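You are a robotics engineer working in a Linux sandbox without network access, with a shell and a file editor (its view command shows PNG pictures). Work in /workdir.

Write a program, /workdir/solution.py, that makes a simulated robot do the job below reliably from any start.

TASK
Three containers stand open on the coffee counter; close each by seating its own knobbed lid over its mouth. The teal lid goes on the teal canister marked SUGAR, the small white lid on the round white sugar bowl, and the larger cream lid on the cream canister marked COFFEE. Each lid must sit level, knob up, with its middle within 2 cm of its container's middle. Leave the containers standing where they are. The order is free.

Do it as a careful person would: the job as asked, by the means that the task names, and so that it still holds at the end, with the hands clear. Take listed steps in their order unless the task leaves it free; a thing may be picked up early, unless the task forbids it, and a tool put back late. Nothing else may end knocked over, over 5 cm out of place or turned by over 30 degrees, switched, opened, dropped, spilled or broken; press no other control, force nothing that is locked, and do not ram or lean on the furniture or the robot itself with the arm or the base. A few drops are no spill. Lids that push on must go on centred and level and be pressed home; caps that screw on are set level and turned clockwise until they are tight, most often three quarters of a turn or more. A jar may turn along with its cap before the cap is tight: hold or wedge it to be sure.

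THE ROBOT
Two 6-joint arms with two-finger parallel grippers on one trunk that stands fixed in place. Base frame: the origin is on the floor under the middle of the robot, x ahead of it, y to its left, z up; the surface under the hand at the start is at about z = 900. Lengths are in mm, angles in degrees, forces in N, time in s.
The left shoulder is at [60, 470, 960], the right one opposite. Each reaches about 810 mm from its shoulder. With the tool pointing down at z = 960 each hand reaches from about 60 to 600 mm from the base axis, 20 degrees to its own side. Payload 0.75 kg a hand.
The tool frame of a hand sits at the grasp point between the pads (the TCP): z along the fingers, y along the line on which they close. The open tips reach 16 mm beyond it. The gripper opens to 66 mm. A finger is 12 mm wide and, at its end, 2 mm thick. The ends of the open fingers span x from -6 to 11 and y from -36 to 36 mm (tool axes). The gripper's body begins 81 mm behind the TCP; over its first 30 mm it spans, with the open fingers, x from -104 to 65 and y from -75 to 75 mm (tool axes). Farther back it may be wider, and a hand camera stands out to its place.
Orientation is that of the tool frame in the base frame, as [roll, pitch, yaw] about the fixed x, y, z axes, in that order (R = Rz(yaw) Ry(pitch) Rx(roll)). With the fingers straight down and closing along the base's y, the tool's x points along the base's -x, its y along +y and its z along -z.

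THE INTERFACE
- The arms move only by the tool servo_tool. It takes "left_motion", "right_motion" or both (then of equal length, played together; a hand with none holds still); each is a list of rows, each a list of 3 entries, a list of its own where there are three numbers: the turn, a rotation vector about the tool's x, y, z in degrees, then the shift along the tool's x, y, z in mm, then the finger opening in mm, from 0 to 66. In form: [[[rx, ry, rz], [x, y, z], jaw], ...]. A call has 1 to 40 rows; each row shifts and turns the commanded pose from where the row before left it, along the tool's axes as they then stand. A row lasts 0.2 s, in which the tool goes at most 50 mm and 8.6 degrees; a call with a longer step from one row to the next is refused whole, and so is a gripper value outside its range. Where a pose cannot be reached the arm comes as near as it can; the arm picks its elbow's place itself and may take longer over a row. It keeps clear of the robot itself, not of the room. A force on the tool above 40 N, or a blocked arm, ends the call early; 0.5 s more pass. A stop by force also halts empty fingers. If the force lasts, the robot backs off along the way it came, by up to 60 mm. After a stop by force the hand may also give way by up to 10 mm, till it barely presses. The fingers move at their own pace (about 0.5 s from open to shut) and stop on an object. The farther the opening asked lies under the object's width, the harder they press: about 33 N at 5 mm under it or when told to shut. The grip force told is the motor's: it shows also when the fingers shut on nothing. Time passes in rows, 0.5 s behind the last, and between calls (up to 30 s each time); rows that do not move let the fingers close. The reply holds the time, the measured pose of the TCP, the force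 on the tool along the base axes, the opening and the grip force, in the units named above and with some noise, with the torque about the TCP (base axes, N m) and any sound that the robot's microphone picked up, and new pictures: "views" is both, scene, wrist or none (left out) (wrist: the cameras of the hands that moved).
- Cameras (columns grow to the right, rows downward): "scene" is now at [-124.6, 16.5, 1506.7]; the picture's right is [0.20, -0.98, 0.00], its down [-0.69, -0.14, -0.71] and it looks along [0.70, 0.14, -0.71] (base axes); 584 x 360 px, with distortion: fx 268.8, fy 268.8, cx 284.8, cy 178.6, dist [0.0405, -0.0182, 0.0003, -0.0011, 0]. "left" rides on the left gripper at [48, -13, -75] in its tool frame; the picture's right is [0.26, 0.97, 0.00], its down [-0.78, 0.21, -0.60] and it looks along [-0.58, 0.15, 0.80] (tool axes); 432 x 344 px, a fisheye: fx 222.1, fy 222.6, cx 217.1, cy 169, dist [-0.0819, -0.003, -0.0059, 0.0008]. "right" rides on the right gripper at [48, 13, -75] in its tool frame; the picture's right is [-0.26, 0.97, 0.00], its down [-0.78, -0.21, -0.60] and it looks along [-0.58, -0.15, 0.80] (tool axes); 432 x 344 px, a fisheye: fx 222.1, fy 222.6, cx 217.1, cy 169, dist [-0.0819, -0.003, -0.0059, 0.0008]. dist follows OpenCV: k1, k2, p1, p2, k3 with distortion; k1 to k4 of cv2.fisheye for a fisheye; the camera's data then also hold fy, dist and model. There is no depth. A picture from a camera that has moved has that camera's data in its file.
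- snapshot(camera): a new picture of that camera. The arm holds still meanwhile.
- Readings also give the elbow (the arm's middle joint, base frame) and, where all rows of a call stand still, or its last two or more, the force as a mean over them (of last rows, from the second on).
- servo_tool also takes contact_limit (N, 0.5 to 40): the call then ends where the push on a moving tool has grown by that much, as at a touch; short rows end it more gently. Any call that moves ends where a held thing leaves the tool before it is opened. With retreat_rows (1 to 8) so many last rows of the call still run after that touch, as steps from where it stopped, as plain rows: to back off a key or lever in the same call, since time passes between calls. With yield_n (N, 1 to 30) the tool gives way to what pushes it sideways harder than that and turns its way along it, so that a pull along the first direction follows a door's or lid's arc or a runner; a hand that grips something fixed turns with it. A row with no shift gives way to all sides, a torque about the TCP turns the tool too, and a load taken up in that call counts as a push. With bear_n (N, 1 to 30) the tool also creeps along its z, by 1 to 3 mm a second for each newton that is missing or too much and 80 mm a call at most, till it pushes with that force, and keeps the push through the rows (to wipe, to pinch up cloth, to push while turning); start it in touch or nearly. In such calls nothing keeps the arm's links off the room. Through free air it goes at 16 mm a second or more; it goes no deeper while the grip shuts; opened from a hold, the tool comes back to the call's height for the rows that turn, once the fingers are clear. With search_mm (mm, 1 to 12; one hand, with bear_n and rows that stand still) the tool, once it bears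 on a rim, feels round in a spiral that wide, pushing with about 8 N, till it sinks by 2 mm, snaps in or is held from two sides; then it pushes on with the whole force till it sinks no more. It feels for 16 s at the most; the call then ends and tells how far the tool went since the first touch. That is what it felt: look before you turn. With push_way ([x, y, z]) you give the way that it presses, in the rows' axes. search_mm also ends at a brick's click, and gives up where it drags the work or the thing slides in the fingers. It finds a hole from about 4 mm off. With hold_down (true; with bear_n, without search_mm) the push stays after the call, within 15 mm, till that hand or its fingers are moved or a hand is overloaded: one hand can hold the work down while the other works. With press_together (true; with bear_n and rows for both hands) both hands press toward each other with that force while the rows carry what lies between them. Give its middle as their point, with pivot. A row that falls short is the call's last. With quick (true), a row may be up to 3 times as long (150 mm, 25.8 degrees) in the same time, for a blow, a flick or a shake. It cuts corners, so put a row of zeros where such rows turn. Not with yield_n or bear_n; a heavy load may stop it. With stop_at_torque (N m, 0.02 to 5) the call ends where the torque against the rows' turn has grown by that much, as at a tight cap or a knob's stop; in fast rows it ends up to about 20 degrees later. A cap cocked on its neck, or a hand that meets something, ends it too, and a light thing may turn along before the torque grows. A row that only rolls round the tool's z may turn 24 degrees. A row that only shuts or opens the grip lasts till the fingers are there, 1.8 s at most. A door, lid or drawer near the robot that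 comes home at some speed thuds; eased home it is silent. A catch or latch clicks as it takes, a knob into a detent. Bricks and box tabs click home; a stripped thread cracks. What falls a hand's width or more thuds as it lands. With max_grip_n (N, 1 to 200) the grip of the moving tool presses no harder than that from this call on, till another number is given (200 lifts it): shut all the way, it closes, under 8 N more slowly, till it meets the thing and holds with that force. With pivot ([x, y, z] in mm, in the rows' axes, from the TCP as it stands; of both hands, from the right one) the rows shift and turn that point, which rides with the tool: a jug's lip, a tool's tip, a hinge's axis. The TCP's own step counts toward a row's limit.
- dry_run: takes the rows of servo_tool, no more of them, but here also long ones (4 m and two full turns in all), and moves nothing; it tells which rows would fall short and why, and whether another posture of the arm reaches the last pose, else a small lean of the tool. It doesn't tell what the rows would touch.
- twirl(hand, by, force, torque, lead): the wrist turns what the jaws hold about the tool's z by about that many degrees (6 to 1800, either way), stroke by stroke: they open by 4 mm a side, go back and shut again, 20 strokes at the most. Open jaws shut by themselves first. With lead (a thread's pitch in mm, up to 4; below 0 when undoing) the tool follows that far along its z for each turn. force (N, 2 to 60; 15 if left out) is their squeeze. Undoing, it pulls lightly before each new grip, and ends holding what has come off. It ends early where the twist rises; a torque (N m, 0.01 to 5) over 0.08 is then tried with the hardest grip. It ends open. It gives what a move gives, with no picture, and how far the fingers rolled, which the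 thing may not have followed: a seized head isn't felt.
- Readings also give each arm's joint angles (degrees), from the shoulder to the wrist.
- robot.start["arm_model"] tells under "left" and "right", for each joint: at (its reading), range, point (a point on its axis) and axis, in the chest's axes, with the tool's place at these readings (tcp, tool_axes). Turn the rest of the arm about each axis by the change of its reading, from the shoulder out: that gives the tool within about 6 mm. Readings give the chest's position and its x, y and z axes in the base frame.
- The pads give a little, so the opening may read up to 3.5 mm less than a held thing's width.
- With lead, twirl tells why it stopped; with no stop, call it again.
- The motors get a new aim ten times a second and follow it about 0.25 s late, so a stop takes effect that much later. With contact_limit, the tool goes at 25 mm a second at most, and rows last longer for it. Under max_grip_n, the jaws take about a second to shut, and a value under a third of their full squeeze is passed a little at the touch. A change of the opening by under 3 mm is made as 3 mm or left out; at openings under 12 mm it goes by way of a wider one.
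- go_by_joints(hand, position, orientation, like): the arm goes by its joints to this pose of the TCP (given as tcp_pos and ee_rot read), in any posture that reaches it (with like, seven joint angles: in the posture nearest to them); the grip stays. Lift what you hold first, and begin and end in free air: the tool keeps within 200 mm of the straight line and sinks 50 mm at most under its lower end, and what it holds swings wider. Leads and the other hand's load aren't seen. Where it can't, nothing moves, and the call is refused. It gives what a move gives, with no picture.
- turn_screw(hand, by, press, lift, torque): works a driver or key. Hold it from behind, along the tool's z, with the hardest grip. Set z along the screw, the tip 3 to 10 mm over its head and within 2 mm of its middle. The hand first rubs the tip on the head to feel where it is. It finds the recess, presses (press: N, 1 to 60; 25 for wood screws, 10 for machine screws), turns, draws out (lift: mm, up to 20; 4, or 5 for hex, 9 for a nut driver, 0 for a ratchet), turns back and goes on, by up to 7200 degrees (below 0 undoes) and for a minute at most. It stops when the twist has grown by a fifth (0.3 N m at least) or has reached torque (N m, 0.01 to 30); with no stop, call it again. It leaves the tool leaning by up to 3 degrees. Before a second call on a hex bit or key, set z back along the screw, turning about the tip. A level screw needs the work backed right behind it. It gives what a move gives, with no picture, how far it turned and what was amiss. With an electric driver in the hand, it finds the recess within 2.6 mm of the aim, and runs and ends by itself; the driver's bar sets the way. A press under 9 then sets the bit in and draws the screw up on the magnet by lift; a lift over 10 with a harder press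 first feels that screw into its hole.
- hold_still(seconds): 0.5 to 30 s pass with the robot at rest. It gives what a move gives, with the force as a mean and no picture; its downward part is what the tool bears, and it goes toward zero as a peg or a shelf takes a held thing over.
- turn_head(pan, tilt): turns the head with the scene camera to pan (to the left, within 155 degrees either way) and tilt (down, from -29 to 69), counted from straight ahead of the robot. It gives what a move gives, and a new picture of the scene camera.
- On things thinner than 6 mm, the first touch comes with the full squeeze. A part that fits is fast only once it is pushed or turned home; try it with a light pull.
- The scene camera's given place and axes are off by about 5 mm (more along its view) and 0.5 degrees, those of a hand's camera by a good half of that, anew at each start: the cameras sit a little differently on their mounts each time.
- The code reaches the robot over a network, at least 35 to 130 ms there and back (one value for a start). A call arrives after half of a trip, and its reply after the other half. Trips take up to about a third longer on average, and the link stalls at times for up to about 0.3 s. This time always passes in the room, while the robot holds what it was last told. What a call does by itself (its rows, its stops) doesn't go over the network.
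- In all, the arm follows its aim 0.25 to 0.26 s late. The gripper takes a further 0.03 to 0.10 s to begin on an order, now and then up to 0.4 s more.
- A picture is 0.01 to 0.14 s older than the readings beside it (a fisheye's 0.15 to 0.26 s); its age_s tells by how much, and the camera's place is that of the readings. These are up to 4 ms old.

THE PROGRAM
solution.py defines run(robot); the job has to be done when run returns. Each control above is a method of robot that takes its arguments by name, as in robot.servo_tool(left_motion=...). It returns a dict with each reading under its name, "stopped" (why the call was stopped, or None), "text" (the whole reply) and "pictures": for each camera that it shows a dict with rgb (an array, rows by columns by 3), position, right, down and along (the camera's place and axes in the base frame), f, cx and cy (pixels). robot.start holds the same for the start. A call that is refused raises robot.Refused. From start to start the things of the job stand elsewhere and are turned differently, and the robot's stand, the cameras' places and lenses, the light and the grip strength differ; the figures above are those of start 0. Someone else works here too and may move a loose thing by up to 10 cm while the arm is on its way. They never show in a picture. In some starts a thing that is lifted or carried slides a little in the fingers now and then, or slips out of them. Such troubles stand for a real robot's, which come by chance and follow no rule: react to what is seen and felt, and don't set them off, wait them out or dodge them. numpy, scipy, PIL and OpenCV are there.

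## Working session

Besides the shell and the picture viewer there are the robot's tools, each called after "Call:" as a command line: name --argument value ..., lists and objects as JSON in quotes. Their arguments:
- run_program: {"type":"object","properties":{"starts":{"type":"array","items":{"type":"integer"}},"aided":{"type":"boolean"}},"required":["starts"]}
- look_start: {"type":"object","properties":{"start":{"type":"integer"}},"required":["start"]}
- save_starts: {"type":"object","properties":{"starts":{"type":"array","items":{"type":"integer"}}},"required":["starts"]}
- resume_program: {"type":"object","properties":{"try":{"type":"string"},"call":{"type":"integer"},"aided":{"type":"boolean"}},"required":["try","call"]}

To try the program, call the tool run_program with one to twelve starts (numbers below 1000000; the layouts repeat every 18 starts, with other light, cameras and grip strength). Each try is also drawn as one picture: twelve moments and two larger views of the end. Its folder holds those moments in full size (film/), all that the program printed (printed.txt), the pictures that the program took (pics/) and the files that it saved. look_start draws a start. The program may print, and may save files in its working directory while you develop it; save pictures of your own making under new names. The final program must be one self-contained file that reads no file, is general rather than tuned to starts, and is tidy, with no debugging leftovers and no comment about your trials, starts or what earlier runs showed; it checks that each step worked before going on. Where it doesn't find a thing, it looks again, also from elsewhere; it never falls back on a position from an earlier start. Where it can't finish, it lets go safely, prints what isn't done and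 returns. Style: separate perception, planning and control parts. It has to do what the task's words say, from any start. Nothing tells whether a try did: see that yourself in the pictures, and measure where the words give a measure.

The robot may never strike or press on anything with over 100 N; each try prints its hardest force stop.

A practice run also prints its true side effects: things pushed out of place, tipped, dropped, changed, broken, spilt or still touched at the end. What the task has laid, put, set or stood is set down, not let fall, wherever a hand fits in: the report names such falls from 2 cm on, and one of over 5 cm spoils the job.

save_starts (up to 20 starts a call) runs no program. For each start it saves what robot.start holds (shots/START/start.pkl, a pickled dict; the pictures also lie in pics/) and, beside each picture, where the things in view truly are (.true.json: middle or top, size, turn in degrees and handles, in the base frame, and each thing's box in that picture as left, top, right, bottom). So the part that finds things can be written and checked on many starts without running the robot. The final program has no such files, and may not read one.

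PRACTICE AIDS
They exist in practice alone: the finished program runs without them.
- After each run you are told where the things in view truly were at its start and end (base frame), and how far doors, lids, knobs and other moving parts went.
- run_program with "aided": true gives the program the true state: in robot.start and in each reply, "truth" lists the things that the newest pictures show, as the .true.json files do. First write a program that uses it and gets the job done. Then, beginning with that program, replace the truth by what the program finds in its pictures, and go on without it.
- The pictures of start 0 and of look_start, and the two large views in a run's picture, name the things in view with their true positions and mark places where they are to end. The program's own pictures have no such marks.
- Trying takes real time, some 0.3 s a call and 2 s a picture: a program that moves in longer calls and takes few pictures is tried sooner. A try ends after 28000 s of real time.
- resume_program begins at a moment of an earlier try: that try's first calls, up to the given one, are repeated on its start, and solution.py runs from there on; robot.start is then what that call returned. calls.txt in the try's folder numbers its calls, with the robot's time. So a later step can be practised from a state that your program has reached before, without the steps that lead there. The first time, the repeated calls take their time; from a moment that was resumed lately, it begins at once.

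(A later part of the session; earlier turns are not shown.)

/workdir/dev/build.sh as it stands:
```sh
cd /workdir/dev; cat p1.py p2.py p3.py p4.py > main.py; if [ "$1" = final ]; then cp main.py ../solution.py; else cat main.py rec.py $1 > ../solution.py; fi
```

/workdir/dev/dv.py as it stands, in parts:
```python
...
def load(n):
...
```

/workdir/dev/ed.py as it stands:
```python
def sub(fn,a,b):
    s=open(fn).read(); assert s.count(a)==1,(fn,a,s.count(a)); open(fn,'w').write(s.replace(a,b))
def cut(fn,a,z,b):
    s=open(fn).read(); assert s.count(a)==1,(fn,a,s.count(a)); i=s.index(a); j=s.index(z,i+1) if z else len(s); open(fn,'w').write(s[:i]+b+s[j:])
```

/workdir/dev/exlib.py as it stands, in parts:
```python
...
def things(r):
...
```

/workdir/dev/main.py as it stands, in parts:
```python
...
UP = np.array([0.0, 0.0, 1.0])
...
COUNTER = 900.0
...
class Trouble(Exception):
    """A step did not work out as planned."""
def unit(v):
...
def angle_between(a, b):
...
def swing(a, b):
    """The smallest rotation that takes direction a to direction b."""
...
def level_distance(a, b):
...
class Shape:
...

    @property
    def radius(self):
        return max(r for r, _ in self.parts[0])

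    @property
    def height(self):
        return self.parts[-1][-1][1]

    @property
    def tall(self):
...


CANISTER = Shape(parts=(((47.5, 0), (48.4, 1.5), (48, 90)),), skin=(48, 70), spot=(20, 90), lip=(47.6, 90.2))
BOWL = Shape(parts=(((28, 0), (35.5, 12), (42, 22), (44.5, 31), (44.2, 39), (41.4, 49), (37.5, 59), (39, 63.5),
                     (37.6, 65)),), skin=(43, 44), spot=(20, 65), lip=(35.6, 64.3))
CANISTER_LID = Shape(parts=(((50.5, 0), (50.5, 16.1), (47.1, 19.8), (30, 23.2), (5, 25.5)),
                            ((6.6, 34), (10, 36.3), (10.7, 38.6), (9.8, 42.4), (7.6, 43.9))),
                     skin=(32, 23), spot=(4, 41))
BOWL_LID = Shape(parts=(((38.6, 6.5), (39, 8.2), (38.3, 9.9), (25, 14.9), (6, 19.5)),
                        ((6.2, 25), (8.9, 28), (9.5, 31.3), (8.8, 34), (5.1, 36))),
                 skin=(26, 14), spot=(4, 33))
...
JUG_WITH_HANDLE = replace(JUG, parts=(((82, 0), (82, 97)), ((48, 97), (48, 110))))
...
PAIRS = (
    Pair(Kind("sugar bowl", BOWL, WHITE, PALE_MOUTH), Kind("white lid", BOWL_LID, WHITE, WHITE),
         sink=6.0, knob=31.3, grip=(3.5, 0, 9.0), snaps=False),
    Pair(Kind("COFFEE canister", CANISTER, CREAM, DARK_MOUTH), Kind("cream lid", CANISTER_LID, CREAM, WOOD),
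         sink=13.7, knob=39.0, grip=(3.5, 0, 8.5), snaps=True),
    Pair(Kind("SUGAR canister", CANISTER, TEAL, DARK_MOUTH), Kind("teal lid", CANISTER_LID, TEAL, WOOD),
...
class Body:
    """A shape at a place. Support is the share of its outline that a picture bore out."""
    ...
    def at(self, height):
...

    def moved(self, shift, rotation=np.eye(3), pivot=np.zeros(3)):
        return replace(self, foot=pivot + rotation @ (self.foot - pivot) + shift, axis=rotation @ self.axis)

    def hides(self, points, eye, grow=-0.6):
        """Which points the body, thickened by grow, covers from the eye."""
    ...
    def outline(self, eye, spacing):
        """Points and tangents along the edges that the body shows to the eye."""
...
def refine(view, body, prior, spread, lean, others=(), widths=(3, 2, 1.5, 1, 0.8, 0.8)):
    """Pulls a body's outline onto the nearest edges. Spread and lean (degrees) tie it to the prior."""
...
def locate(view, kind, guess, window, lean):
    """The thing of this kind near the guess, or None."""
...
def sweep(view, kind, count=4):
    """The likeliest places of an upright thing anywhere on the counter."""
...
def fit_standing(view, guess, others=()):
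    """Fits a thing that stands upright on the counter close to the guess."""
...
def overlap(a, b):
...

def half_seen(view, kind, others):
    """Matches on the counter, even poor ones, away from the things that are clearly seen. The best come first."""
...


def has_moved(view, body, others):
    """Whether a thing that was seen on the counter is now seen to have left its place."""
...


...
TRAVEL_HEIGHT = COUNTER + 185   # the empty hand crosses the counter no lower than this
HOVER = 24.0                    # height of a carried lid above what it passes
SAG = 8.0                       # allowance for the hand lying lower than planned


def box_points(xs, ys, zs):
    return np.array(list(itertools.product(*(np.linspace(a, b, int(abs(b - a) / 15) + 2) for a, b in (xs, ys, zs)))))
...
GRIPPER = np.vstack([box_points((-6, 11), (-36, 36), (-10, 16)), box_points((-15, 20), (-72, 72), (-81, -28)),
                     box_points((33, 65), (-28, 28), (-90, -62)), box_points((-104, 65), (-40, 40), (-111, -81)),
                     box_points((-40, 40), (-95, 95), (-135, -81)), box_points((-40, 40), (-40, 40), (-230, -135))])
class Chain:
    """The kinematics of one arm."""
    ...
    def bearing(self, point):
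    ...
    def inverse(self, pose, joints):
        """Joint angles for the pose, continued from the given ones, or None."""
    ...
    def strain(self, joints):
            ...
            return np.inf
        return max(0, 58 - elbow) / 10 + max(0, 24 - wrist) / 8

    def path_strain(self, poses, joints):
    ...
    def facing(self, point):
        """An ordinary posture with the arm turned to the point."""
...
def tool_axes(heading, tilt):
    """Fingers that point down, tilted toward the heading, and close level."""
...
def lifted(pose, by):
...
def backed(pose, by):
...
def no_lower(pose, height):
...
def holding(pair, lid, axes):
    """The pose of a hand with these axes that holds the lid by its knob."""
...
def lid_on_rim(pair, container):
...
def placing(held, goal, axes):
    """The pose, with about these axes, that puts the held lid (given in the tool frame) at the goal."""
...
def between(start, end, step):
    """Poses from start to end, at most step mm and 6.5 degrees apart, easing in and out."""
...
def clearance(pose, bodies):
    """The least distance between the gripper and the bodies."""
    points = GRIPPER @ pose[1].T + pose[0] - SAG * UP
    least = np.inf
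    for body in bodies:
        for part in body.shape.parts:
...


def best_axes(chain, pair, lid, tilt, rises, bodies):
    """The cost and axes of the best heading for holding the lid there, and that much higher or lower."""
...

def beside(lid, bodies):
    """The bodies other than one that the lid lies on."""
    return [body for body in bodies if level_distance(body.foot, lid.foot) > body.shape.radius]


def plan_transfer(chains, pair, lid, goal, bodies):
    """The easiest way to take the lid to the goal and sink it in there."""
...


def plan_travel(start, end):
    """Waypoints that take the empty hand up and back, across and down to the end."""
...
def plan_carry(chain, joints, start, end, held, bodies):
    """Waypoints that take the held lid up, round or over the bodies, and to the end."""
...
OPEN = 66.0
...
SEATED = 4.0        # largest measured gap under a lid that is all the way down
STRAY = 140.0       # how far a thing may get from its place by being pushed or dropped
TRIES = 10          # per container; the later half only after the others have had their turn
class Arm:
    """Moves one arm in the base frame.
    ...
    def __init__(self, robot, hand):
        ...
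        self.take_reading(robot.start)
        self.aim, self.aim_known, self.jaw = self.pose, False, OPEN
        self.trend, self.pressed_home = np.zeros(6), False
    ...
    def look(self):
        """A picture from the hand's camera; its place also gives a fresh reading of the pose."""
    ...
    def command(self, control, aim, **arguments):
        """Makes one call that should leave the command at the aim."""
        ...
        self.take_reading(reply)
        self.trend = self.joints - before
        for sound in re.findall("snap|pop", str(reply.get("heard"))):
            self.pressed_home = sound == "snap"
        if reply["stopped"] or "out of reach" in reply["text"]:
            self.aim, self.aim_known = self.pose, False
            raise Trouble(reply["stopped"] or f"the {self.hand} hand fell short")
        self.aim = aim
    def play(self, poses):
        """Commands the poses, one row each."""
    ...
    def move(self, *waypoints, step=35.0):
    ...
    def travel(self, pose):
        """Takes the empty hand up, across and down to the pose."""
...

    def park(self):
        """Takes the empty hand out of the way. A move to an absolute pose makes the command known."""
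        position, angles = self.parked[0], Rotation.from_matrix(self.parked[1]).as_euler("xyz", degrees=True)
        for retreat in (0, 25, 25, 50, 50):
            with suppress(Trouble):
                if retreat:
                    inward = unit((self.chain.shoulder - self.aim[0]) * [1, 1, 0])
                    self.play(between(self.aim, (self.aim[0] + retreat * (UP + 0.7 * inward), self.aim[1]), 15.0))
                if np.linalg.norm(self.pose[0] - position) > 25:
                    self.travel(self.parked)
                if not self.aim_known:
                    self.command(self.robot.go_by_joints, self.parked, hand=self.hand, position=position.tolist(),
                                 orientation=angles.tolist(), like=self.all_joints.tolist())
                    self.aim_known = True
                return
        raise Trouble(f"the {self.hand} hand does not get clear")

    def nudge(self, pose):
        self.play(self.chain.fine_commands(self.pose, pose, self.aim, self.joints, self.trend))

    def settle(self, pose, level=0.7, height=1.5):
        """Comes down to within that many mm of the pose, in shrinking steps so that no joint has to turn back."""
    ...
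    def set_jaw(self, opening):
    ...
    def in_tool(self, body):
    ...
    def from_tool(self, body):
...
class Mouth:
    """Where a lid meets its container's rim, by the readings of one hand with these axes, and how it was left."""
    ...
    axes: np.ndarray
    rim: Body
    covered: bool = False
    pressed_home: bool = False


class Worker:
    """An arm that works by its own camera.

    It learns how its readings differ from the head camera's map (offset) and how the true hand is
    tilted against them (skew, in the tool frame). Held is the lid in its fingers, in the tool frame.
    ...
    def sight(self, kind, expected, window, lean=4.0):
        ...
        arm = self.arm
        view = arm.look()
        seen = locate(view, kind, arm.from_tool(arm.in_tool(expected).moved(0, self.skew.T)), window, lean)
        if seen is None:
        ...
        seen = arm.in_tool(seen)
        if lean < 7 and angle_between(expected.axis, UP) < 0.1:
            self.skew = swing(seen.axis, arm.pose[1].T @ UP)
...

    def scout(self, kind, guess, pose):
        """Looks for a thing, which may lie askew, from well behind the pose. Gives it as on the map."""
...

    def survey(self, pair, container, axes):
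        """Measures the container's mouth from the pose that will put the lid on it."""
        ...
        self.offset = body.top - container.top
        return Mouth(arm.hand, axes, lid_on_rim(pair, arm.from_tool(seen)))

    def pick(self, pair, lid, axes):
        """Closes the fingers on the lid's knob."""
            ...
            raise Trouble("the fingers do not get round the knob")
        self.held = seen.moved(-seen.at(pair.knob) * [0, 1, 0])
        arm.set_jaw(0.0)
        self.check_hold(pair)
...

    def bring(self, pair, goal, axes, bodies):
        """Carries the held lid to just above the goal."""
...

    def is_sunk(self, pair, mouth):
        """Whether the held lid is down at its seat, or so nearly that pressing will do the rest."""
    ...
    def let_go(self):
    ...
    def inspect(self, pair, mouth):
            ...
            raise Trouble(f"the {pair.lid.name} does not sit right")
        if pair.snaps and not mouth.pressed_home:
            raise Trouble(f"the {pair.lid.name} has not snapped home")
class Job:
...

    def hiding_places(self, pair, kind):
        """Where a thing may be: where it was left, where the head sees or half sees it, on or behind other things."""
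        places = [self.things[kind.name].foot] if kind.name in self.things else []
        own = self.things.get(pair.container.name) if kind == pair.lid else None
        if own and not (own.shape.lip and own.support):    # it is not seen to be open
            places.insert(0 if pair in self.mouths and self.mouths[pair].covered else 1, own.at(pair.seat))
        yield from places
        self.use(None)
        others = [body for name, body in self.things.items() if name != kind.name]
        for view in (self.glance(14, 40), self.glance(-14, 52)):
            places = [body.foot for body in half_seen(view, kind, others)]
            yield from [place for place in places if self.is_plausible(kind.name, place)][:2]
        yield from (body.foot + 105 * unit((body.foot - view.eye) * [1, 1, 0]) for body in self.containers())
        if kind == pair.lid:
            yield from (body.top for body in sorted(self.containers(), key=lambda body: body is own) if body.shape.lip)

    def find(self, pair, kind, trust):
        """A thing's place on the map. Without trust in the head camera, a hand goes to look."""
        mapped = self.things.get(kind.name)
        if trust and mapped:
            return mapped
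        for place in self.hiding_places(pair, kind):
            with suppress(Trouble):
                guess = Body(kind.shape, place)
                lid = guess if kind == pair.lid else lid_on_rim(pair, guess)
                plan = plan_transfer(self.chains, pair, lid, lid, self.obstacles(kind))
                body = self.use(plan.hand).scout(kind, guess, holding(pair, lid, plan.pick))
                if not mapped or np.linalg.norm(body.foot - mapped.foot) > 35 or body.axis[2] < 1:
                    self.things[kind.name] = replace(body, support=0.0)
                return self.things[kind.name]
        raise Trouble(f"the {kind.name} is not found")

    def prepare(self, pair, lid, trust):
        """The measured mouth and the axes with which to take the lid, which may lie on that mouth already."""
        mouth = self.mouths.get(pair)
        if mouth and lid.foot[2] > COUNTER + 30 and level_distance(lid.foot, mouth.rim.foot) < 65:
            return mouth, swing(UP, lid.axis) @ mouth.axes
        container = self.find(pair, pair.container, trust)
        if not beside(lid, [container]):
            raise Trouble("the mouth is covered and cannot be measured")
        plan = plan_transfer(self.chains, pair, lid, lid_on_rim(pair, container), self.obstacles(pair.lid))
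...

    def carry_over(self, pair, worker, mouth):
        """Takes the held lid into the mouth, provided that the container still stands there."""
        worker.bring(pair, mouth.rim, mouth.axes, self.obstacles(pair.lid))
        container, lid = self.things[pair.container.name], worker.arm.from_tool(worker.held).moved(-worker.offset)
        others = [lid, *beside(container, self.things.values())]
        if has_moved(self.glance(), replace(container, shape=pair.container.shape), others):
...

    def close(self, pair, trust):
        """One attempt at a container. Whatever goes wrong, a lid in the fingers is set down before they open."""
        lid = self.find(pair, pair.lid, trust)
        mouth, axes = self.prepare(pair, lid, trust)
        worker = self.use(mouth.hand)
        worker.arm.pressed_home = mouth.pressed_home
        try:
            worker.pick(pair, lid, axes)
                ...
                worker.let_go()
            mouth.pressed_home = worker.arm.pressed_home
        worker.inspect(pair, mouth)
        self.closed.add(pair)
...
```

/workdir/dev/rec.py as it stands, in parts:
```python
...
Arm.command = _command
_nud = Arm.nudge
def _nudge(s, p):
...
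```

```bash
cd /workdir/dev; for i in 1 2 3 4; do cp p$i.py v2_p$i.txt; done; cat > e_v3.py <<'EOF'
from ed import *
# ---- things
sub('p1.py','''    def moved(self, shift, rotation''','''    @property
    def tilt(self):
        return angle_between(self.axis, UP)

    @property
    def lowest(self):
        return self.foot[2] - self.shape.radius * np.hypot(*self.axis[:2])

    def moved(self, shift, rotation''')
# ---- perception
cut('p2.py','def half_seen(','def has_moved','''def leaning_on(body, shape):
    """The ways in which a lid can stand on its edge against the body, knob outward."""
    for tilt, azimuth in itertools.product(np.radians([35, 55]), np.radians(np.arange(0, 360, 12))):
        out = np.array([np.cos(azimuth), np.sin(azimuth), 0])
        foot = body.foot + (body.shape.radius - 5) * out + shape.radius * (np.cos(tilt) * out + np.sin(tilt) * UP)
        yield Body(shape, foot, np.cos(tilt) * UP + np.sin(tilt) * out)


def half_seen(view, kind, others):
    """Matches on the counter, even poor or leaning ones, beside the things that are clearly seen."""
    fits = [fit_standing(view, guess, others) for guess in sweep(view, kind, 8)
            if not any(overlap(guess, other) for other in others if other.support > 0.7)]
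    if not kind.shape.tall:
        fits += [refine(view, guess, guess, 6.0, 8.0, others, widths=(2, 1.5, 1, 0.8))
                 for other in others if other.shape.tall for guess in leaning_on(other, kind.shape)]
    distinct = []
    for fit in sorted((judged(view, kind, fit) for fit in fits), key=lambda fit: -fit.support):
        if fit.support > 0.3 and all(level_distance(fit.foot, better.foot) > 30 for better in distinct):
            distinct.append(fit)
    return distinct


def lies_on(lid, body):
    return level_distance(lid.foot, body.foot) < body.shape.radius and lid.foot[2] > body.foot[2] + 30


def can_rest(thing, bodies):
    """Whether a thing could stay where it seems to be: on a mouth that bears it, or else free on the counter."""
    for body in bodies:
        if body.shape.tall and level_distance(thing.foot, body.foot) < body.shape.radius:
            return lies_on(thing, body) and not (body.shape.lip and body.shape.lip[0] > thing.shape.radius)
    return abs(thing.lowest - COUNTER) < 35


''')
# ---- planning
sub('p3.py','''SAG = 8.0                       # allowance for the hand lying lower than planned
''','''SAG = 8.0                       # allowance for the hand lying lower than planned
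CAMERA = (48.0, 0.0, -75.0)     # about where a hand's camera sits in the tool frame
GAZE = (-0.25, 0.0, 0.97)       # and the direction in which it has the freest view
''')
sub('p3.py','''        return max(0, 58 - elbow) / 10 + max(0, 24 - wrist) / 8''','''        return max(0, 58 - elbow) / 10 + max(0, 50 - elbow) / 4 + max(0, 24 - wrist) / 8''')
sub('p3.py','''    """The least distance between the gripper and the bodies."""
    points = GRIPPER @ pose[1].T + pose[0] - SAG * UP
    least = np.inf
''','''    """The least distance between the gripper and the bodies; none if it reaches down to the counter."""
    points = GRIPPER @ pose[1].T + pose[0] - SAG * UP
    least = np.inf if points[:, 2].min() > COUNTER else 0.0
''')
cut('p3.py','def beside(','def plan_transfer','''def beside(lid, bodies):
    """The bodies other than one that the lid lies on."""
    return [body for body in bodies if not lies_on(lid, body)]


''')
sub('p3.py','def plan_travel(','''def plan_grip(chains, pair, lid, bodies):
    """The easiest hand and axes for taking up a lid that leans steeply."""
    options = [(*best_axes(chains[hand], pair, lid, tilt, (0, HOVER, 3 * HOVER), bodies), hand, tilt)
               for hand in HANDS for tilt in range(-20, 51, 10)]
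    cost, axes, hand, _ = min(options, key=lambda option: option[0] + abs(option[3] - 20) / 20)
    if cost == np.inf:
        raise Trouble(f"no hand can take up the {pair.lid.name}")
    return hand, axes


def plan_look(chains, thing, bodies):
    """The hand and the pose, well above all that stands about, from which its camera sees the thing best."""
    options = []
    for hand, tilt, swerve in itertools.product(HANDS, (-10, 5, 20, 35), (0, 30, -30)):
        axes = tool_axes(chains[hand].bearing(thing.foot) + swerve, tilt)
        gaze = axes @ GAZE
        eye = thing.top + 205 * gaze / gaze[2]
        pose, points = (eye - axes @ CAMERA, axes), thing.outline(eye, 10.0)[0]
        if clearance(pose, bodies) > 20:
            cost = chains[hand].path_strain([no_lower(pose, TRAVEL_HEIGHT), pose], chains[hand].facing(thing.foot))
            cost += 10 * sum(body.hides(points, eye).mean() for body in beside(thing, bodies))
            options.append((cost + abs(angle_between(-gaze, thing.axis) - 35) / 30 + abs(swerve) / 60, hand, pose))
    cost, hand, pose = min(options, key=lambda option: option[0], default=(np.inf, None, None))
    if cost == np.inf:
        raise Trouble("no hand can look there")
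    return hand, pose


def plan_travel(''')
# ---- control
sub('p4.py','''STRAY = 140.0 ''','''FINGERTIP = 15.0    # a knob that has slid this far beyond the TCP is about to fall
STEEP = 25.0        # a lid on the counter that leans by more degrees is laid flat first
STRAY = 140.0 ''')
sub('p4.py','self.aim, self.aim_known, self.jaw = self.pose, False, OPEN','self.aim, self.is_parked, self.jaw = self.pose, False, OPEN')
sub('p4.py','''        self.trend = self.joints - before
''','''        self.trend, self.is_parked = self.joints - before, False
''')
sub('p4.py','''            self.aim, self.aim_known = self.pose, False
''','''            self.aim = self.pose
''')
cut('p4.py','    def park(self):','    def nudge','''    def park(self):
        """Takes the empty hand out of the way. A move to an absolute pose rids the aim of the rows' errors."""
        if self.is_parked:
            return
        position, angles = self.parked[0], Rotation.from_matrix(self.parked[1]).as_euler("xyz", degrees=True)
        for retreat in (0, 25, 25, 50, 50):
            with suppress(Trouble):
                if retreat:
                    inward = unit((self.chain.shoulder - self.aim[0]) * [1, 1, 0])
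                    self.play(between(self.aim, (self.aim[0] + retreat * (UP + 0.7 * inward), self.aim[1]), 15.0))
                if np.linalg.norm(self.pose[0] - position) > 25:
                    self.travel(self.parked)
                self.command(self.robot.go_by_joints, self.parked, hand=self.hand, position=position.tolist(),
                             orientation=angles.tolist(), like=self.all_joints.tolist())
                self.is_parked = True
                return
        raise Trouble(f"the {self.hand} hand does not get clear")

''')
sub('p4.py','''    rim: Body
    covered: bool = False
    pressed_home: bool = False
''','''    rim: Body
    offset: np.ndarray      # of the rim from the container's foot on the head camera's map
    covered: bool = False

    def follow(self, container):
        """Goes along with a container that is seen to stand elsewhere."""
        if container.support and level_distance(container.foot + self.offset, self.rim.foot) > 8:
            self.rim = replace(self.rim, foot=container.foot + self.offset)
''')
sub('p4.py','''        view = arm.look()
        seen = locate(view, kind, arm.from_tool(arm.in_tool(expected)''','''        view, lean = arm.look(), max(lean, min(7.0, expected.tilt))
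        seen = locate(view, kind, arm.from_tool(arm.in_tool(expected)''')
sub('p4.py','if lean < 7 and angle_between(expected.axis, UP) < 0.1:','if lean < 7 and expected.tilt < 0.1:')
cut('p4.py','    def scout(','    def survey','''    def scout(self, kind, guess, pose, bodies):
        """Looks from the pose for a thing, which may lie askew among the bodies. Gives it as on the map."""
        self.arm.travel((pose[0] + self.offset, pose[1]))
        body, _ = self.sight(kind, guess.moved(self.offset), 55, lean=7 if kind.shape.lip else 21)
        body = body.moved(-self.offset)
        if body.support < 0.6 or not can_rest(body, bodies):
            raise Trouble(f"the {kind.name} is not made out")
        upright = kind.shape.lip or body.tilt < 7 and body.foot[2] < COUNTER + 30
        return replace(body, axis=UP if upright else body.axis)

''')
sub('p4.py','''        return Mouth(arm.hand, axes, lid_on_rim(pair, arm.from_tool(seen)))''','''        rim = lid_on_rim(pair, arm.from_tool(seen))
        return Mouth(arm.hand, axes, rim, rim.foot - container.foot)''')
cut('p4.py','    def bring(','    def is_sunk','''    def bring(self, pair, goal, axes, bodies, slack=np.inf):
        """Carries the held lid to just above the goal, unless its knob hangs by more than slack once it is lifted."""
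        arm = self.arm
        start, *route = plan_carry(arm.chain, arm.joints, lifted(arm.pose, HOVER),
                                   lifted(placing(self.held, goal, axes), HOVER), self.held,
                                   [body.moved(self.offset) for body in bodies])
        height = self.held.moved(*start).lowest - SAG
        arm.move(lifted(arm.pose, 15), start, step=25)
        self.check_hold(pair)
        if self.held.at(pair.knob)[2] > slack:
            raise Trouble(f"the {pair.lid.name} has slid to the fingertips")
        short = height - arm.from_tool(self.held).lowest
        if short > 0:
            route = [lifted(pose, short + SAG) for pose in (start, *route)]
        arm.move(*route, step=25)
        self.check_hold(pair)

''')
sub('p4.py','if pair.snaps and not mouth.pressed_home:','if pair.snaps and not self.arm.pressed_home:')
cut('p4.py','    def hiding_places(','    def carry_over','''    def hiding_places(self, pair, kind):
        """Where a thing may be: where it was left, where the head sees or half sees it, on or behind other things."""
        guesses = [self.things[kind.name]] if kind.name in self.things else []
        own = self.things.get(pair.container.name) if kind == pair.lid else None
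        if own and not (own.shape.lip and own.support):    # it is not seen to be open
            covered = pair in self.mouths and self.mouths[pair].covered
            guesses.insert(0 if covered else 1, Body(kind.shape, own.at(pair.seat)))
        yield from (replace(guess, shape=kind.shape) for guess in guesses)
        self.use(None)
        others = [body for name, body in self.things.items() if name != kind.name]
        for view in (self.glance(14, 40), self.glance(-14, 52)):
            yield from [body for body in half_seen(view, kind, others) if self.is_plausible(kind.name, body.foot)][:2]
        for body in self.containers():
            yield Body(kind.shape, body.foot + 105 * unit((body.foot - view.eye) * [1, 1, 0]))
        if kind == pair.lid:
            tops = [Body(kind.shape, body.top) for body in sorted(self.containers(), key=lambda body: body is own)
                    if body.shape.lip]
            yield from (lid for lid in tops if can_rest(lid, others))

    def find(self, pair, kind, trust):
        """A thing's place on the map. Without trust in the head camera, a hand goes to look."""
        mapped, bodies = self.things.get(kind.name), self.obstacles(kind)
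        if trust and mapped:
            return mapped
        for guess in self.hiding_places(pair, kind):
            with suppress(Trouble):
                hand, pose = plan_look(self.chains, guess, bodies)
                body = self.use(hand).scout(kind, guess, pose, [body for body in self.containers() if body is not mapped])
                if not mapped or np.linalg.norm(body.foot - mapped.foot) > 35 or body.tilt > 0:
                    self.things[kind.name] = replace(body, support=0.0)
                self.use(None)
                return self.things[kind.name]
        raise Trouble(f"the {kind.name} is not found")

    def prepare(self, pair, lid, trust):
        """The measured mouth and the axes with which to take the lid, which may lie on that mouth already."""
        mouth = self.mouths.get(pair)
        if mouth:
            mouth.follow(self.things[pair.container.name])
            if lid.lowest > COUNTER + 30 and level_distance(lid.foot, mouth.rim.foot) < 65:
                return mouth, swing(UP, lid.axis) @ mouth.axes
        container = self.find(pair, pair.container, trust)
        if lies_on(lid, container):
            raise Trouble("the mouth is covered and cannot be measured")
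        plan = plan_transfer(self.chains, pair, lid, lid_on_rim(pair, container), self.obstacles(pair.lid))
        self.mouths[pair] = self.use(plan.hand).survey(pair, container, plan.place)
        return self.mouths[pair], plan.pick

''')
sub('p4.py','worker.bring(pair, mouth.rim, mouth.axes, self.obstacles(pair.lid))','worker.bring(pair, mouth.rim, mouth.axes, self.obstacles(pair.lid), FINGERTIP)')
sub('p4.py','others = [lid, *beside(container, self.things.values())]','others = [lid] + [body for body in self.things.values() if body is not container]')
sub('p4.py','''    def close(self, pair, trust):''','''    def lay_flat(self, pair, lid):
        """Takes up a lid that leans on something and sets it down on the counter."""
        hand, axes = plan_grip(self.chains, pair, lid, self.obstacles(pair.lid))
        worker = self.use(hand)
        try:
            worker.pick(pair, lid, axes)
            self.set_aside(pair, worker, lid.foot)
        finally:
            if worker.held:
                worker.let_go()

    def close(self, pair, trust):''')
sub('p4.py','''        mouth, axes = self.prepare(pair, lid, trust)
        worker = self.use(mouth.hand)
        worker.arm.pressed_home = mouth.pressed_home
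''','''        if lid.tilt > STEEP and lid.lowest < COUNTER + 30:
            self.lay_flat(pair, lid)
            return
        mouth, axes = self.prepare(pair, lid, trust)
        worker = self.use(mouth.hand)
''')
sub('p4.py','''            mouth.pressed_home = worker.arm.pressed_home
''','')
sub('p4.py','''        self.held = seen.moved(-seen.at(pair.knob) * [0, 1, 0])
''','''        self.held, arm.pressed_home = seen.moved(-seen.at(pair.knob) * [0, 1, 0]), False
''')
EOF
python3 e_v3.py && sh build.sh final && awk 'length>120{print FILENAME": "FNR}' p?.py; cat > t11.py <<'EOF'
from main import *
import pickle
np.set_printoptions(precision=1,suppress=True,linewidth=200)
for s in range(18):
    st=pickle.load(open(f'../shots/{s}/start.pkl','rb')); ch={h:Chain(st,h) for h in HANDS}
    import json,glob
    T=json.load(open(glob.glob(f'../shots/{s}/pics/*scene.true.json')[0])); T=T if isinstance(T,list) else T['things']
    sh={'lid':CANISTER_LID,'canister':CANISTER,'sugar bowl':BOWL,'sugar bowl lid':BOWL_LID,'milk jug':JUG_WITH_HANDLE}
    B=[Body(sh[t['name']],np.r_[t['centre'][:2],900.]) for t in T if t['name'] in sh]; o=[]
    if len(B)<7: print(s,'incomplete'); continue
    for pair,i in ((PAIRS[0],2),(PAIRS[1],4),(PAIRS[2],0)):
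        lid,c=B[i],B[i+1]; ob=[b for b in B if b is not lid]
        p=plan_transfer(ch,pair,lid,lid_on_rim(pair,c),ob); C=ch[p.hand]
        q=C.inverse(lifted(holding(pair,lid_on_rim(pair,c),p.place),HOVER),C.facing(c.foot))
        L=[plan_look(ch,x,[b for b in B if b is not x]) for x in (lid,c,lid_on_rim(pair,c))]
        o.append(f"{p.hand[0]} t{angle_between(-p.place[:,2],UP):.0f} e{np.degrees(q[2]):.0f} w{np.degrees(q[4]):.0f} c{p.cost:.1f} "+','.join(f'{h[0]}{angle_between(-P[1][:,2],UP):.0f}' for h,P in L))
    print(s,' | '.join(o))
EOF
python3 t11.py
```

```text
p4.py: 409
pl.py: 3
pl.py: 4
pl.py: 5
pz.py: 12
0 r t48 e55 w41 c4.7 r20,r35,r35 | r t36 e61 w58 c0.3 r20,r35,r35 | l t30 e83 w58 c0.0 l20,l20,l20
1 l t36 e56 w56 c0.4 l20,r35,r35 | r t30 e72 w61 c0.0 r20,r20,r35 | l t36 e59 w58 c0.3 l20,l35,l35
2 incomplete
3 r t30 e64 w60 c0.0 r20,r20,r35 | r t30 e68 w62 c0.0 r20,r20,r35 | l t30 e63 w64 c0.0 l20,l35,l35
4 r t30 e57 w63 c0.4 l20,l35,l35 | r t30 e95 w55 c0.0 r20,r20,r20 | l t30 e84 w57 c0.0 l20,l20,l20
5 r t30 e53 w66 c1.0 r20,l35,r35 | r t30 e76 w60 c0.0 r20,r20,r35 | l t36 e61 w57 c0.3 l20,l35,l35
6 l t36 e57 w56 c0.3 r20,r20,r35 | r t30 e93 w56 c0.0 r20,r20,r20 | l t30 e68 w63 c0.0 l20,l20,l35
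7 r t54 e53 w34 c5.5 r20,r35,r35 | r t30 e68 w62 c0.0 r20,r20,r35 | l t30 e76 w60 c0.0 l20,l20,l35
8 incomplete
9 r t30 e55 w65 c1.4 r20,l35,r35 | r t30 e84 w58 c0.0 r20,r20,r20 | l t30 e66 w63 c0.0 l20,r20,r35
10 l t36 e64 w53 c0.3 r20,r20,l35 | r t30 e93 w56 c0.0 r20,r20,r20 | l t30 e77 w60 c0.0 l20,l20,l35
11 incomplete
12 r t30 e56 w63 c0.2 r20,r35,r35 | r t30 e82 w58 c0.0 r20,r20,r20 | l t30 e63 w64 c0.0 l20,l35,l35
13 r t36 e61 w56 c0.8 l20,r35,r35 | r t30 e85 w57 c0.0 r20,r20,r20 | l t30 e63 w64 c0.0 l20,l35,l35
14 r t42 e50 w51 c1.7 r20,r35,r35 | r t30 e79 w59 c0.0 r20,r20,r20 | l t30 e74 w61 c0.0 l20,l20,l35
15 r t24 e60 w69 c0.1 l20,r20,l35 | r t30 e100 w55 c0.0 r20,r20,r20 | l t30 e70 w62 c0.0 l20,l20,l35
16 l t42 e59 w47 c2.3 r20,l35,l35 | r t36 e65 w56 c0.1 r20,r35,r35 | l t30 e101 w54 c0.0 l20,l20,l20
17 r t42 e50 w51 c2.9 r20,l35,r35 | r t30 e87 w57 c0.0 r20,r20,r20 | l t30 e70 w62 c0.0 l20,l20,l35
```

```bash
cd /workdir/dev; python3 - <<'EOF'
from ed import *
cut('p4.py','        mapped, bodies = self.things.get','                if not mapped or','''        mapped = self.things.get(kind.name)
        if trust and mapped:
            return mapped
        containers = [body for body in self.containers() if body is not mapped]
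        for guess in self.hiding_places(pair, kind):
            with suppress(Trouble):
                hand, pose = plan_look(self.chains, guess, self.obstacles(kind))
                body = self.use(hand).scout(kind, guess, pose, containers)
''')
sub('rec.py',"_nud = Arm.nudge","""_mv = Arm.move
def _move(s, *w, **k):
    _mv(s, *w, **k); LOG('   move', _tb.extract_stack()[-2].name, s.pose[0] - w[-1][0], s.pose[0].round())
Arm.move = _move
_wrap('plan_look', lambda r, dt, ch, g, b: LOG('look', r[0], g.foot.round(), round(g.tilt), round(angle_between(-r[1][1][:, 2], UP))))
_wrap('plan_grip', lambda r, dt, ch, p, lid, b: LOG('grip', r[0], lid.foot.round(), round(lid.tilt), round(angle_between(-r[1][:, 2], lid.axis)), Rotation.from_matrix(r[1]).as_euler('xyz', degrees=True).round()))
_nud = Arm.nudge""")
EOF
cat > inj5.py <<'EOF'

# ---- fault injection: stand each lid on its edge against its container first
_rng = np.random.default_rng()
_leant = set()
_close = Job.close
def _close_leaning(s, pair, trust):
    if pair in _leant: return _close(s, pair, trust)
    _leant.add(pair)
    lid = s.find(pair, pair.lid, trust); c = s.things[pair.container.name]; B = s.obstacles(pair.lid)
    goals = [g for g in leaning_on(c, pair.lid.shape) if g.tilt > 45]
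    for k in _rng.permutation(len(goals)):
        g = goals[k]
        if any(level_distance(g.foot, b.foot) < b.shape.radius + 55 for b in B if b is not c): continue
        g = g.moved(9 * unit(g.axis * [1, 1, 0]))
        opts = [(best_axes(s.chains[h], pair, g, t, (0, 100), B), best_axes(s.chains[h], pair, lid, t, (0, 120), B), h) for h in HANDS for t in (0, 10)]
        (c1, place), (c2, pick), hand = min(opts, key=lambda o: o[0][0] + o[1][0])
        if c1 + c2 < 12: break
    else: raise Trouble('INJ no goal')
    w = s.use(hand); a = w.arm
    w.pick(pair, lid, pick)
    now = a.from_tool(w.held.moved(0, w.skew)); w.offset = now.top - lid.top
    P = placing(w.held, g.moved(w.offset), place)
    a.move(no_lower(a.pose, 1085), no_lower(P, 1085), lifted(P, 8), step=20)
    a.settle(lifted(P, -2)); a.set_jaw(40.0); w.held = None
    a.move(backed(a.pose, 40), step=15); a.jaw = OPEN
    raise Trouble(f"INJECTED lean {g.foot.round()} {g.axis.round(1)}")
Job.close = _close_leaning
EOF
sh build.sh inj5.py; awk 'length>120{print FILENAME": "FNR}' p[1-4].py; python3 -m pyflakes main.py 2>&1 | head
```

```text
python3.13: No module named pyflakes
```

Call:
run_program --starts '[2030,4,9]' --aided true

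```text
start 2030: the program ran to its end; ended at 467 s after 257 calls; force stops 0; side effects: none; picture: runs/032_start2030/film.png
truly, at the start (base frame, mm): lid middle [370.0, 200.0, 922.0], turned -90.0 degrees; canister middle [401.0, 51.0, 945.0], turned -172.0 degrees; sugar bowl lid middle [327.0, -67.0, 918.0], turned -155.0 degrees; sugar bowl middle [555.0, -27.0, 932.0], turned -142.0 degrees; lid middle [370.0, -300.0, 922.0], turned -90.0 degrees; canister middle [509.0, -201.0, 945.0], turned -149.0 degrees; milk jug middle [565.0, 237.0, 955.0], turned -118.0 degrees; bar cloth middle [618.0, -353.0, 901.0], its own corners [[539.0, -268.0, 901.0], [534.0, -427.0, 901.0], [693.0, -434.0, 903.0], [698.0, -275.0, 901.0]], 100% lying open
truly, at the end (base frame, mm): lid middle [405.0, 52.0, 999.0], turned -102.0 degrees; canister middle [405.0, 52.0, 945.0], turned -172.0 degrees; sugar bowl lid middle [556.0, -26.0, 976.0], turned -89.0 degrees; sugar bowl middle [556.0, -27.0, 932.0], turned -143.0 degrees; lid middle [512.0, -200.0, 998.0], turned -92.0 degrees; canister middle [512.0, -200.0, 945.0], turned -148.0 degrees; blue latte cup middle [576.0, 384.0, 932.0], turned 110.0 degrees; milk jug middle [565.0, 237.0, 955.0], turned -118.0 degrees; grind button middle [696.0, 424.0, 1168.0], slid to -0.0 (shut 0.0, open 2.0); dose dial middle [693.0, 381.0, 1176.0], turned to 60.0 degrees (shut 0.0, open 60.0); power button middle [702.0, 424.0, 1192.0], slid to -0.0 (shut 0.0, open 2.0); bar cloth middle [618.0, -353.0, 901.0], its own corners [[539.0, -268.0, 901.0], [534.0, -427.0, 901.0], [693.0, -434.0, 903.0], [698.0, -275.0, 901.0]], 100% lying open; program button middle [699.0, 336.0, 1180.0], slid to -0.0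 (shut 0.0, open 2.0); one-cup button middle [699.0, 305.0, 1180.0], slid to -0.0 (shut 0.0, open 2.0); top coffee cabinet drawer middle [505.0, 300.0, 771.0], slid to 0.0 (shut 0.0, open 475.0)
truly, parts that move: grind button slides from 0 (shut) to 2 (open) mm: -0 at the start, -0 to -0 on the way, -0 at the end; dose dial turns from 0 (shut) to 60 (open) degrees: 60 at the start, 60 to 60 on the way, 60 at the end; power button slides from 0 (shut) to 2 (open) mm: -0 at the start, -0 to -0 on the way, -0 at the end; program button slides from 0 (shut) to 2 (open) mm: -0 at the start, -0 to -0 on the way, -0 at the end; one-cup button slides from 0 (shut) to 2 (open) mm: -0 at the start, -0 to -0 on the way, -0 at the end; top coffee cabinet drawer slides from 0 (shut) to 475 (open) mm: 0 at the start, 0 to 0 on the way, 0 at the end; steam wand turns from 0 (shut) to 45 (open) degrees: -0 at the start, -0 to -0 on the way, -0 at the end; two-cup button slides from 0 (shut) to 2 (open) mm: -0 at the start, -0 to -0 on the way, -0 at the end
sugar bowl: INJECTED lean [481. -48. 932.] [-0.7 -0.3  0.6]
COFFEE canister: the right hand fell short
SUGAR canister: INJECTED lean [353. 129. 941.] [-0.4  0.7  0.6]

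start 4: the program ran to its end; ended at 586 s after 309 calls; force stops 1, the hardest at 53 N; side effects: none; picture: runs/032_start4/film.png
truly, at the start (base frame, mm): lid middle [320.0, 200.0, 922.0], turned -90.0 degrees; canister middle [410.0, 110.0, 945.0], turned -90.0 degrees; sugar bowl lid middle [259.0, -48.0, 918.0], turned -93.0 degrees; sugar bowl middle [486.0, -41.0, 932.0], turned -36.0 degrees; lid middle [320.0, -300.0, 922.0], turned -90.0 degrees; canister middle [407.0, -171.0, 945.0], turned -97.0 degrees; milk jug middle [515.0, 237.0, 955.0], turned -118.0 degrees; bar cloth middle [568.0, -353.0, 901.0], its own corners [[489.0, -268.0, 901.0], [484.0, -427.0, 901.0], [643.0, -434.0, 903.0], [648.0, -275.0, 901.0]], 100% lying open; steam wand middle [657.0, 254.0, 1097.0], turned to -0.0 degrees (shut 0.0, open 45.0); two-cup button middle [649.0, 274.0, 1180.0], slid to -0.0 (shut 0.0, open 2.0); blue latte cup middle [526.0, 384.0, 932.0], turned 110.0 degrees; one-cup button middle [649.0, 305.0, 1180.0], slid to -0.0 (shut 0.0, open 2.0)
truly, at the end (base frame, mm): lid middle [421.0, 114.0, 998.0], turned -122.0 degrees; canister middle [421.0, 114.0, 945.0], turned -91.0 degrees; sugar bowl lid middle [487.0, -39.0, 976.0], turned -78.0 degrees; sugar bowl middle [487.0, -40.0, 932.0], turned -35.0 degrees; lid middle [411.0, -164.0, 998.0], turned -92.0 degrees; canister middle [411.0, -164.0, 945.0], turned -96.0 degrees; blue latte cup middle [526.0, 384.0, 932.0], turned 110.0 degrees; grind button middle [646.0, 424.0, 1168.0], slid to -0.0 (shut 0.0, open 2.0); dose dial middle [643.0, 381.0, 1176.0], turned to 60.0 degrees (shut 0.0, open 60.0); milk jug middle [515.0, 237.0, 955.0], turned -118.0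 degrees; power button middle [652.0, 424.0, 1192.0], slid to -0.0 (shut 0.0, open 2.0); bar cloth middle [568.0, -353.0, 901.0], its own corners [[489.0, -268.0, 901.0], [484.0, -427.0, 901.0], [643.0, -434.0, 903.0], [648.0, -275.0, 901.0]], 100% lying open; program button middle [649.0, 336.0, 1180.0], slid to -0.0 (shut 0.0, open 2.0); one-cup button middle [649.0, 305.0, 1180.0], slid to -0.0 (shut 0.0, open 2.0); portafilter middle [635.0, 336.0, 1104.0], turned -104.0 degrees; two-cup button middle [649.0, 274.0, 1180.0], slid to -0.0 (shut 0.0, open 2.0)
truly, parts that move: steam wand turns from 0 (shut) to 45 (open) degrees: -0 at the start, -0 to -0 on the way, -0 at the end; two-cup button slides from 0 (shut) to 2 (open) mm: -0 at the start, -0 to -0 on the way, -0 at the end; one-cup button slides from 0 (shut) to 2 (open) mm: -0 at the start, -0 to -0 on the way, -0 at the end; grind button slides from 0 (shut) to 2 (open) mm: -0 at the start, -0 to -0 on the way, -0 at the end; dose dial turns from 0 (shut) to 60 (open) degrees: 60 at the start, 60 to 60 on the way, 60 at the end; power button slides from 0 (shut) to 2 (open) mm: -0 at the start, -0 to -0 on the way, -0 at the end; program button slides from 0 (shut) to 2 (open) mm: -0 at the start, -0 to -0 on the way, -0 at the end; steam dial turns from 0 (shut) to 60 (open) degrees: 0 at the start, 0 to 0 on the way, 0 at the end
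sugar bowl: the white lid is not where it was
COFFEE canister: INJECTED lean [ 332. -217.  941.] [-0.7 -0.5  0.6]
SUGAR canister: stopped in row 1 (left hand): the force on the tool passed its limit at 53 N (the readings are
SUGAR canister: stopped in row 9 (left hand): the held thing left the tool; the commanded pose is now the meas

start 9: the program ran to its end; ended at 801 s after 371 calls; force stops 0; side effects: none; picture: runs/032_start9/film.png
truly, at the start (base frame, mm): lid middle [320.0, 200.0, 922.0], turned -90.0 degrees; canister middle [363.0, -6.0, 945.0], turned 58.0 degrees; sugar bowl lid middle [283.0, -169.0, 918.0], turned -122.0 degrees; sugar bowl middle [498.0, -55.0, 932.0], turned -171.0 degrees; lid middle [320.0, -300.0, 922.0], turned -90.0 degrees; canister middle [485.0, -198.0, 945.0], turned 156.0 degrees; milk jug middle [515.0, 236.0, 955.0], turned -118.0 degrees; bar cloth middle [568.0, -353.0, 901.0], its own corners [[489.0, -268.0, 901.0], [484.0, -427.0, 901.0], [643.0, -434.0, 903.0], [648.0, -275.0, 901.0]], 100% lying open; steam wand middle [657.0, 253.0, 1097.0], turned to -0.0 degrees (shut 0.0, open 45.0); two-cup button middle [649.0, 274.0, 1180.0], slid to -0.0 (shut 0.0, open 2.0); blue latte cup middle [526.0, 384.0, 932.0], turned 110.0 degrees; one-cup button middle [649.0, 305.0, 1180.0], slid to -0.0 (shut 0.0, open 2.0)
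truly, at the end (base frame, mm): lid middle [364.0, -15.0, 998.0], turned -99.0 degrees; canister middle [364.0, -15.0, 945.0], turned 59.0 degrees; sugar bowl lid middle [435.0, -112.0, 918.0], turned -104.0 degrees; sugar bowl middle [498.0, -55.0, 932.0], turned -171.0 degrees; lid middle [485.0, -199.0, 998.0], turned -126.0 degrees; canister middle [485.0, -199.0, 945.0], turned 156.0 degrees; blue latte cup middle [526.0, 384.0, 932.0], turned 110.0 degrees; grind button middle [646.0, 424.0, 1168.0], slid to -0.0 (shut 0.0, open 2.0); milk jug middle [515.0, 236.0, 955.0], turned -118.0 degrees; dose dial middle [643.0, 381.0, 1176.0], turned to 60.0 degrees (shut 0.0, open 60.0); power button middle [652.0, 424.0, 1192.0], slid to -0.0 (shut 0.0, open 2.0); bar cloth middle [572.0, -370.0, 901.0], its own corners [[481.0, -299.0, 901.0], [499.0, -456.0, 901.0], [658.0, -440.0, 903.0], [638.0, -282.0, 901.0]], 100% lying open; program button middle [649.0, 336.0, 1180.0], slid to -0.0 (shut 0.0, open 2.0); one-cup button middle [649.0, 305.0, 1180.0], slid to -0.0 (shut 0.0, open 2.0); portafilter middle [635.0, 336.0, 1104.0], turned -104.0 degrees; two-cup button middle [649.0, 274.0, 1180.0], slid to -0.0 (shut 0.0, open 2.0)
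truly, parts that move: steam wand turns from 0 (shut) to 45 (open) degrees: -0 at the start, -0 to -0 on the way, -0 at the end; two-cup button slides from 0 (shut) to 2 (open) mm: -0 at the start, -0 to -0 on the way, -0 at the end; one-cup button slides from 0 (shut) to 2 (open) mm: -0 at the start, -0 to -0 on the way, -0 at the end; grind button slides from 0 (shut) to 2 (open) mm: -0 at the start, -0 to -0 on the way, -0 at the end; dose dial turns from 0 (shut) to 60 (open) degrees: 60 at the start, 60 to 60 on the way, 60 at the end; power button slides from 0 (shut) to 2 (open) mm: -0 at the start, -0 to -0 on the way, -0 at the end; program button slides from 0 (shut) to 2 (open) mm: -0 at the start, -0 to -0 on the way, -0 at the end; steam dial turns from 0 (shut) to 60 (open) degrees: 0 at the start, 0 to 0 on the way, 0 at the end
sugar bowl: INJECTED lean [446. -79. 932.] [-0.7 -0.3  0.6]
sugar bowl: no hand can take the white lid to its place
sugar bowl: no hand can take the white lid to its place
sugar bowl: no hand can take the white lid to its place
sugar bowl: no hand can take the white lid to its place
COFFEE canister: INJECTED lean [ 521. -270.  941.] [ 0.3 -0.8  0.6]
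SUGAR canister: INJECTED lean [349.  75. 941.] [-0.3  0.8  0.6]
sugar bowl: no hand can take the white lid to its place
sugar bowl: no hand can take the white lid to its place
sugar bowl: no hand can take the white lid to its place
sugar bowl: no hand can take the white lid to its place
sugar bowl: no hand can take the white lid to its place
Not done: the sugar bowl is not closed with the white lid.
```

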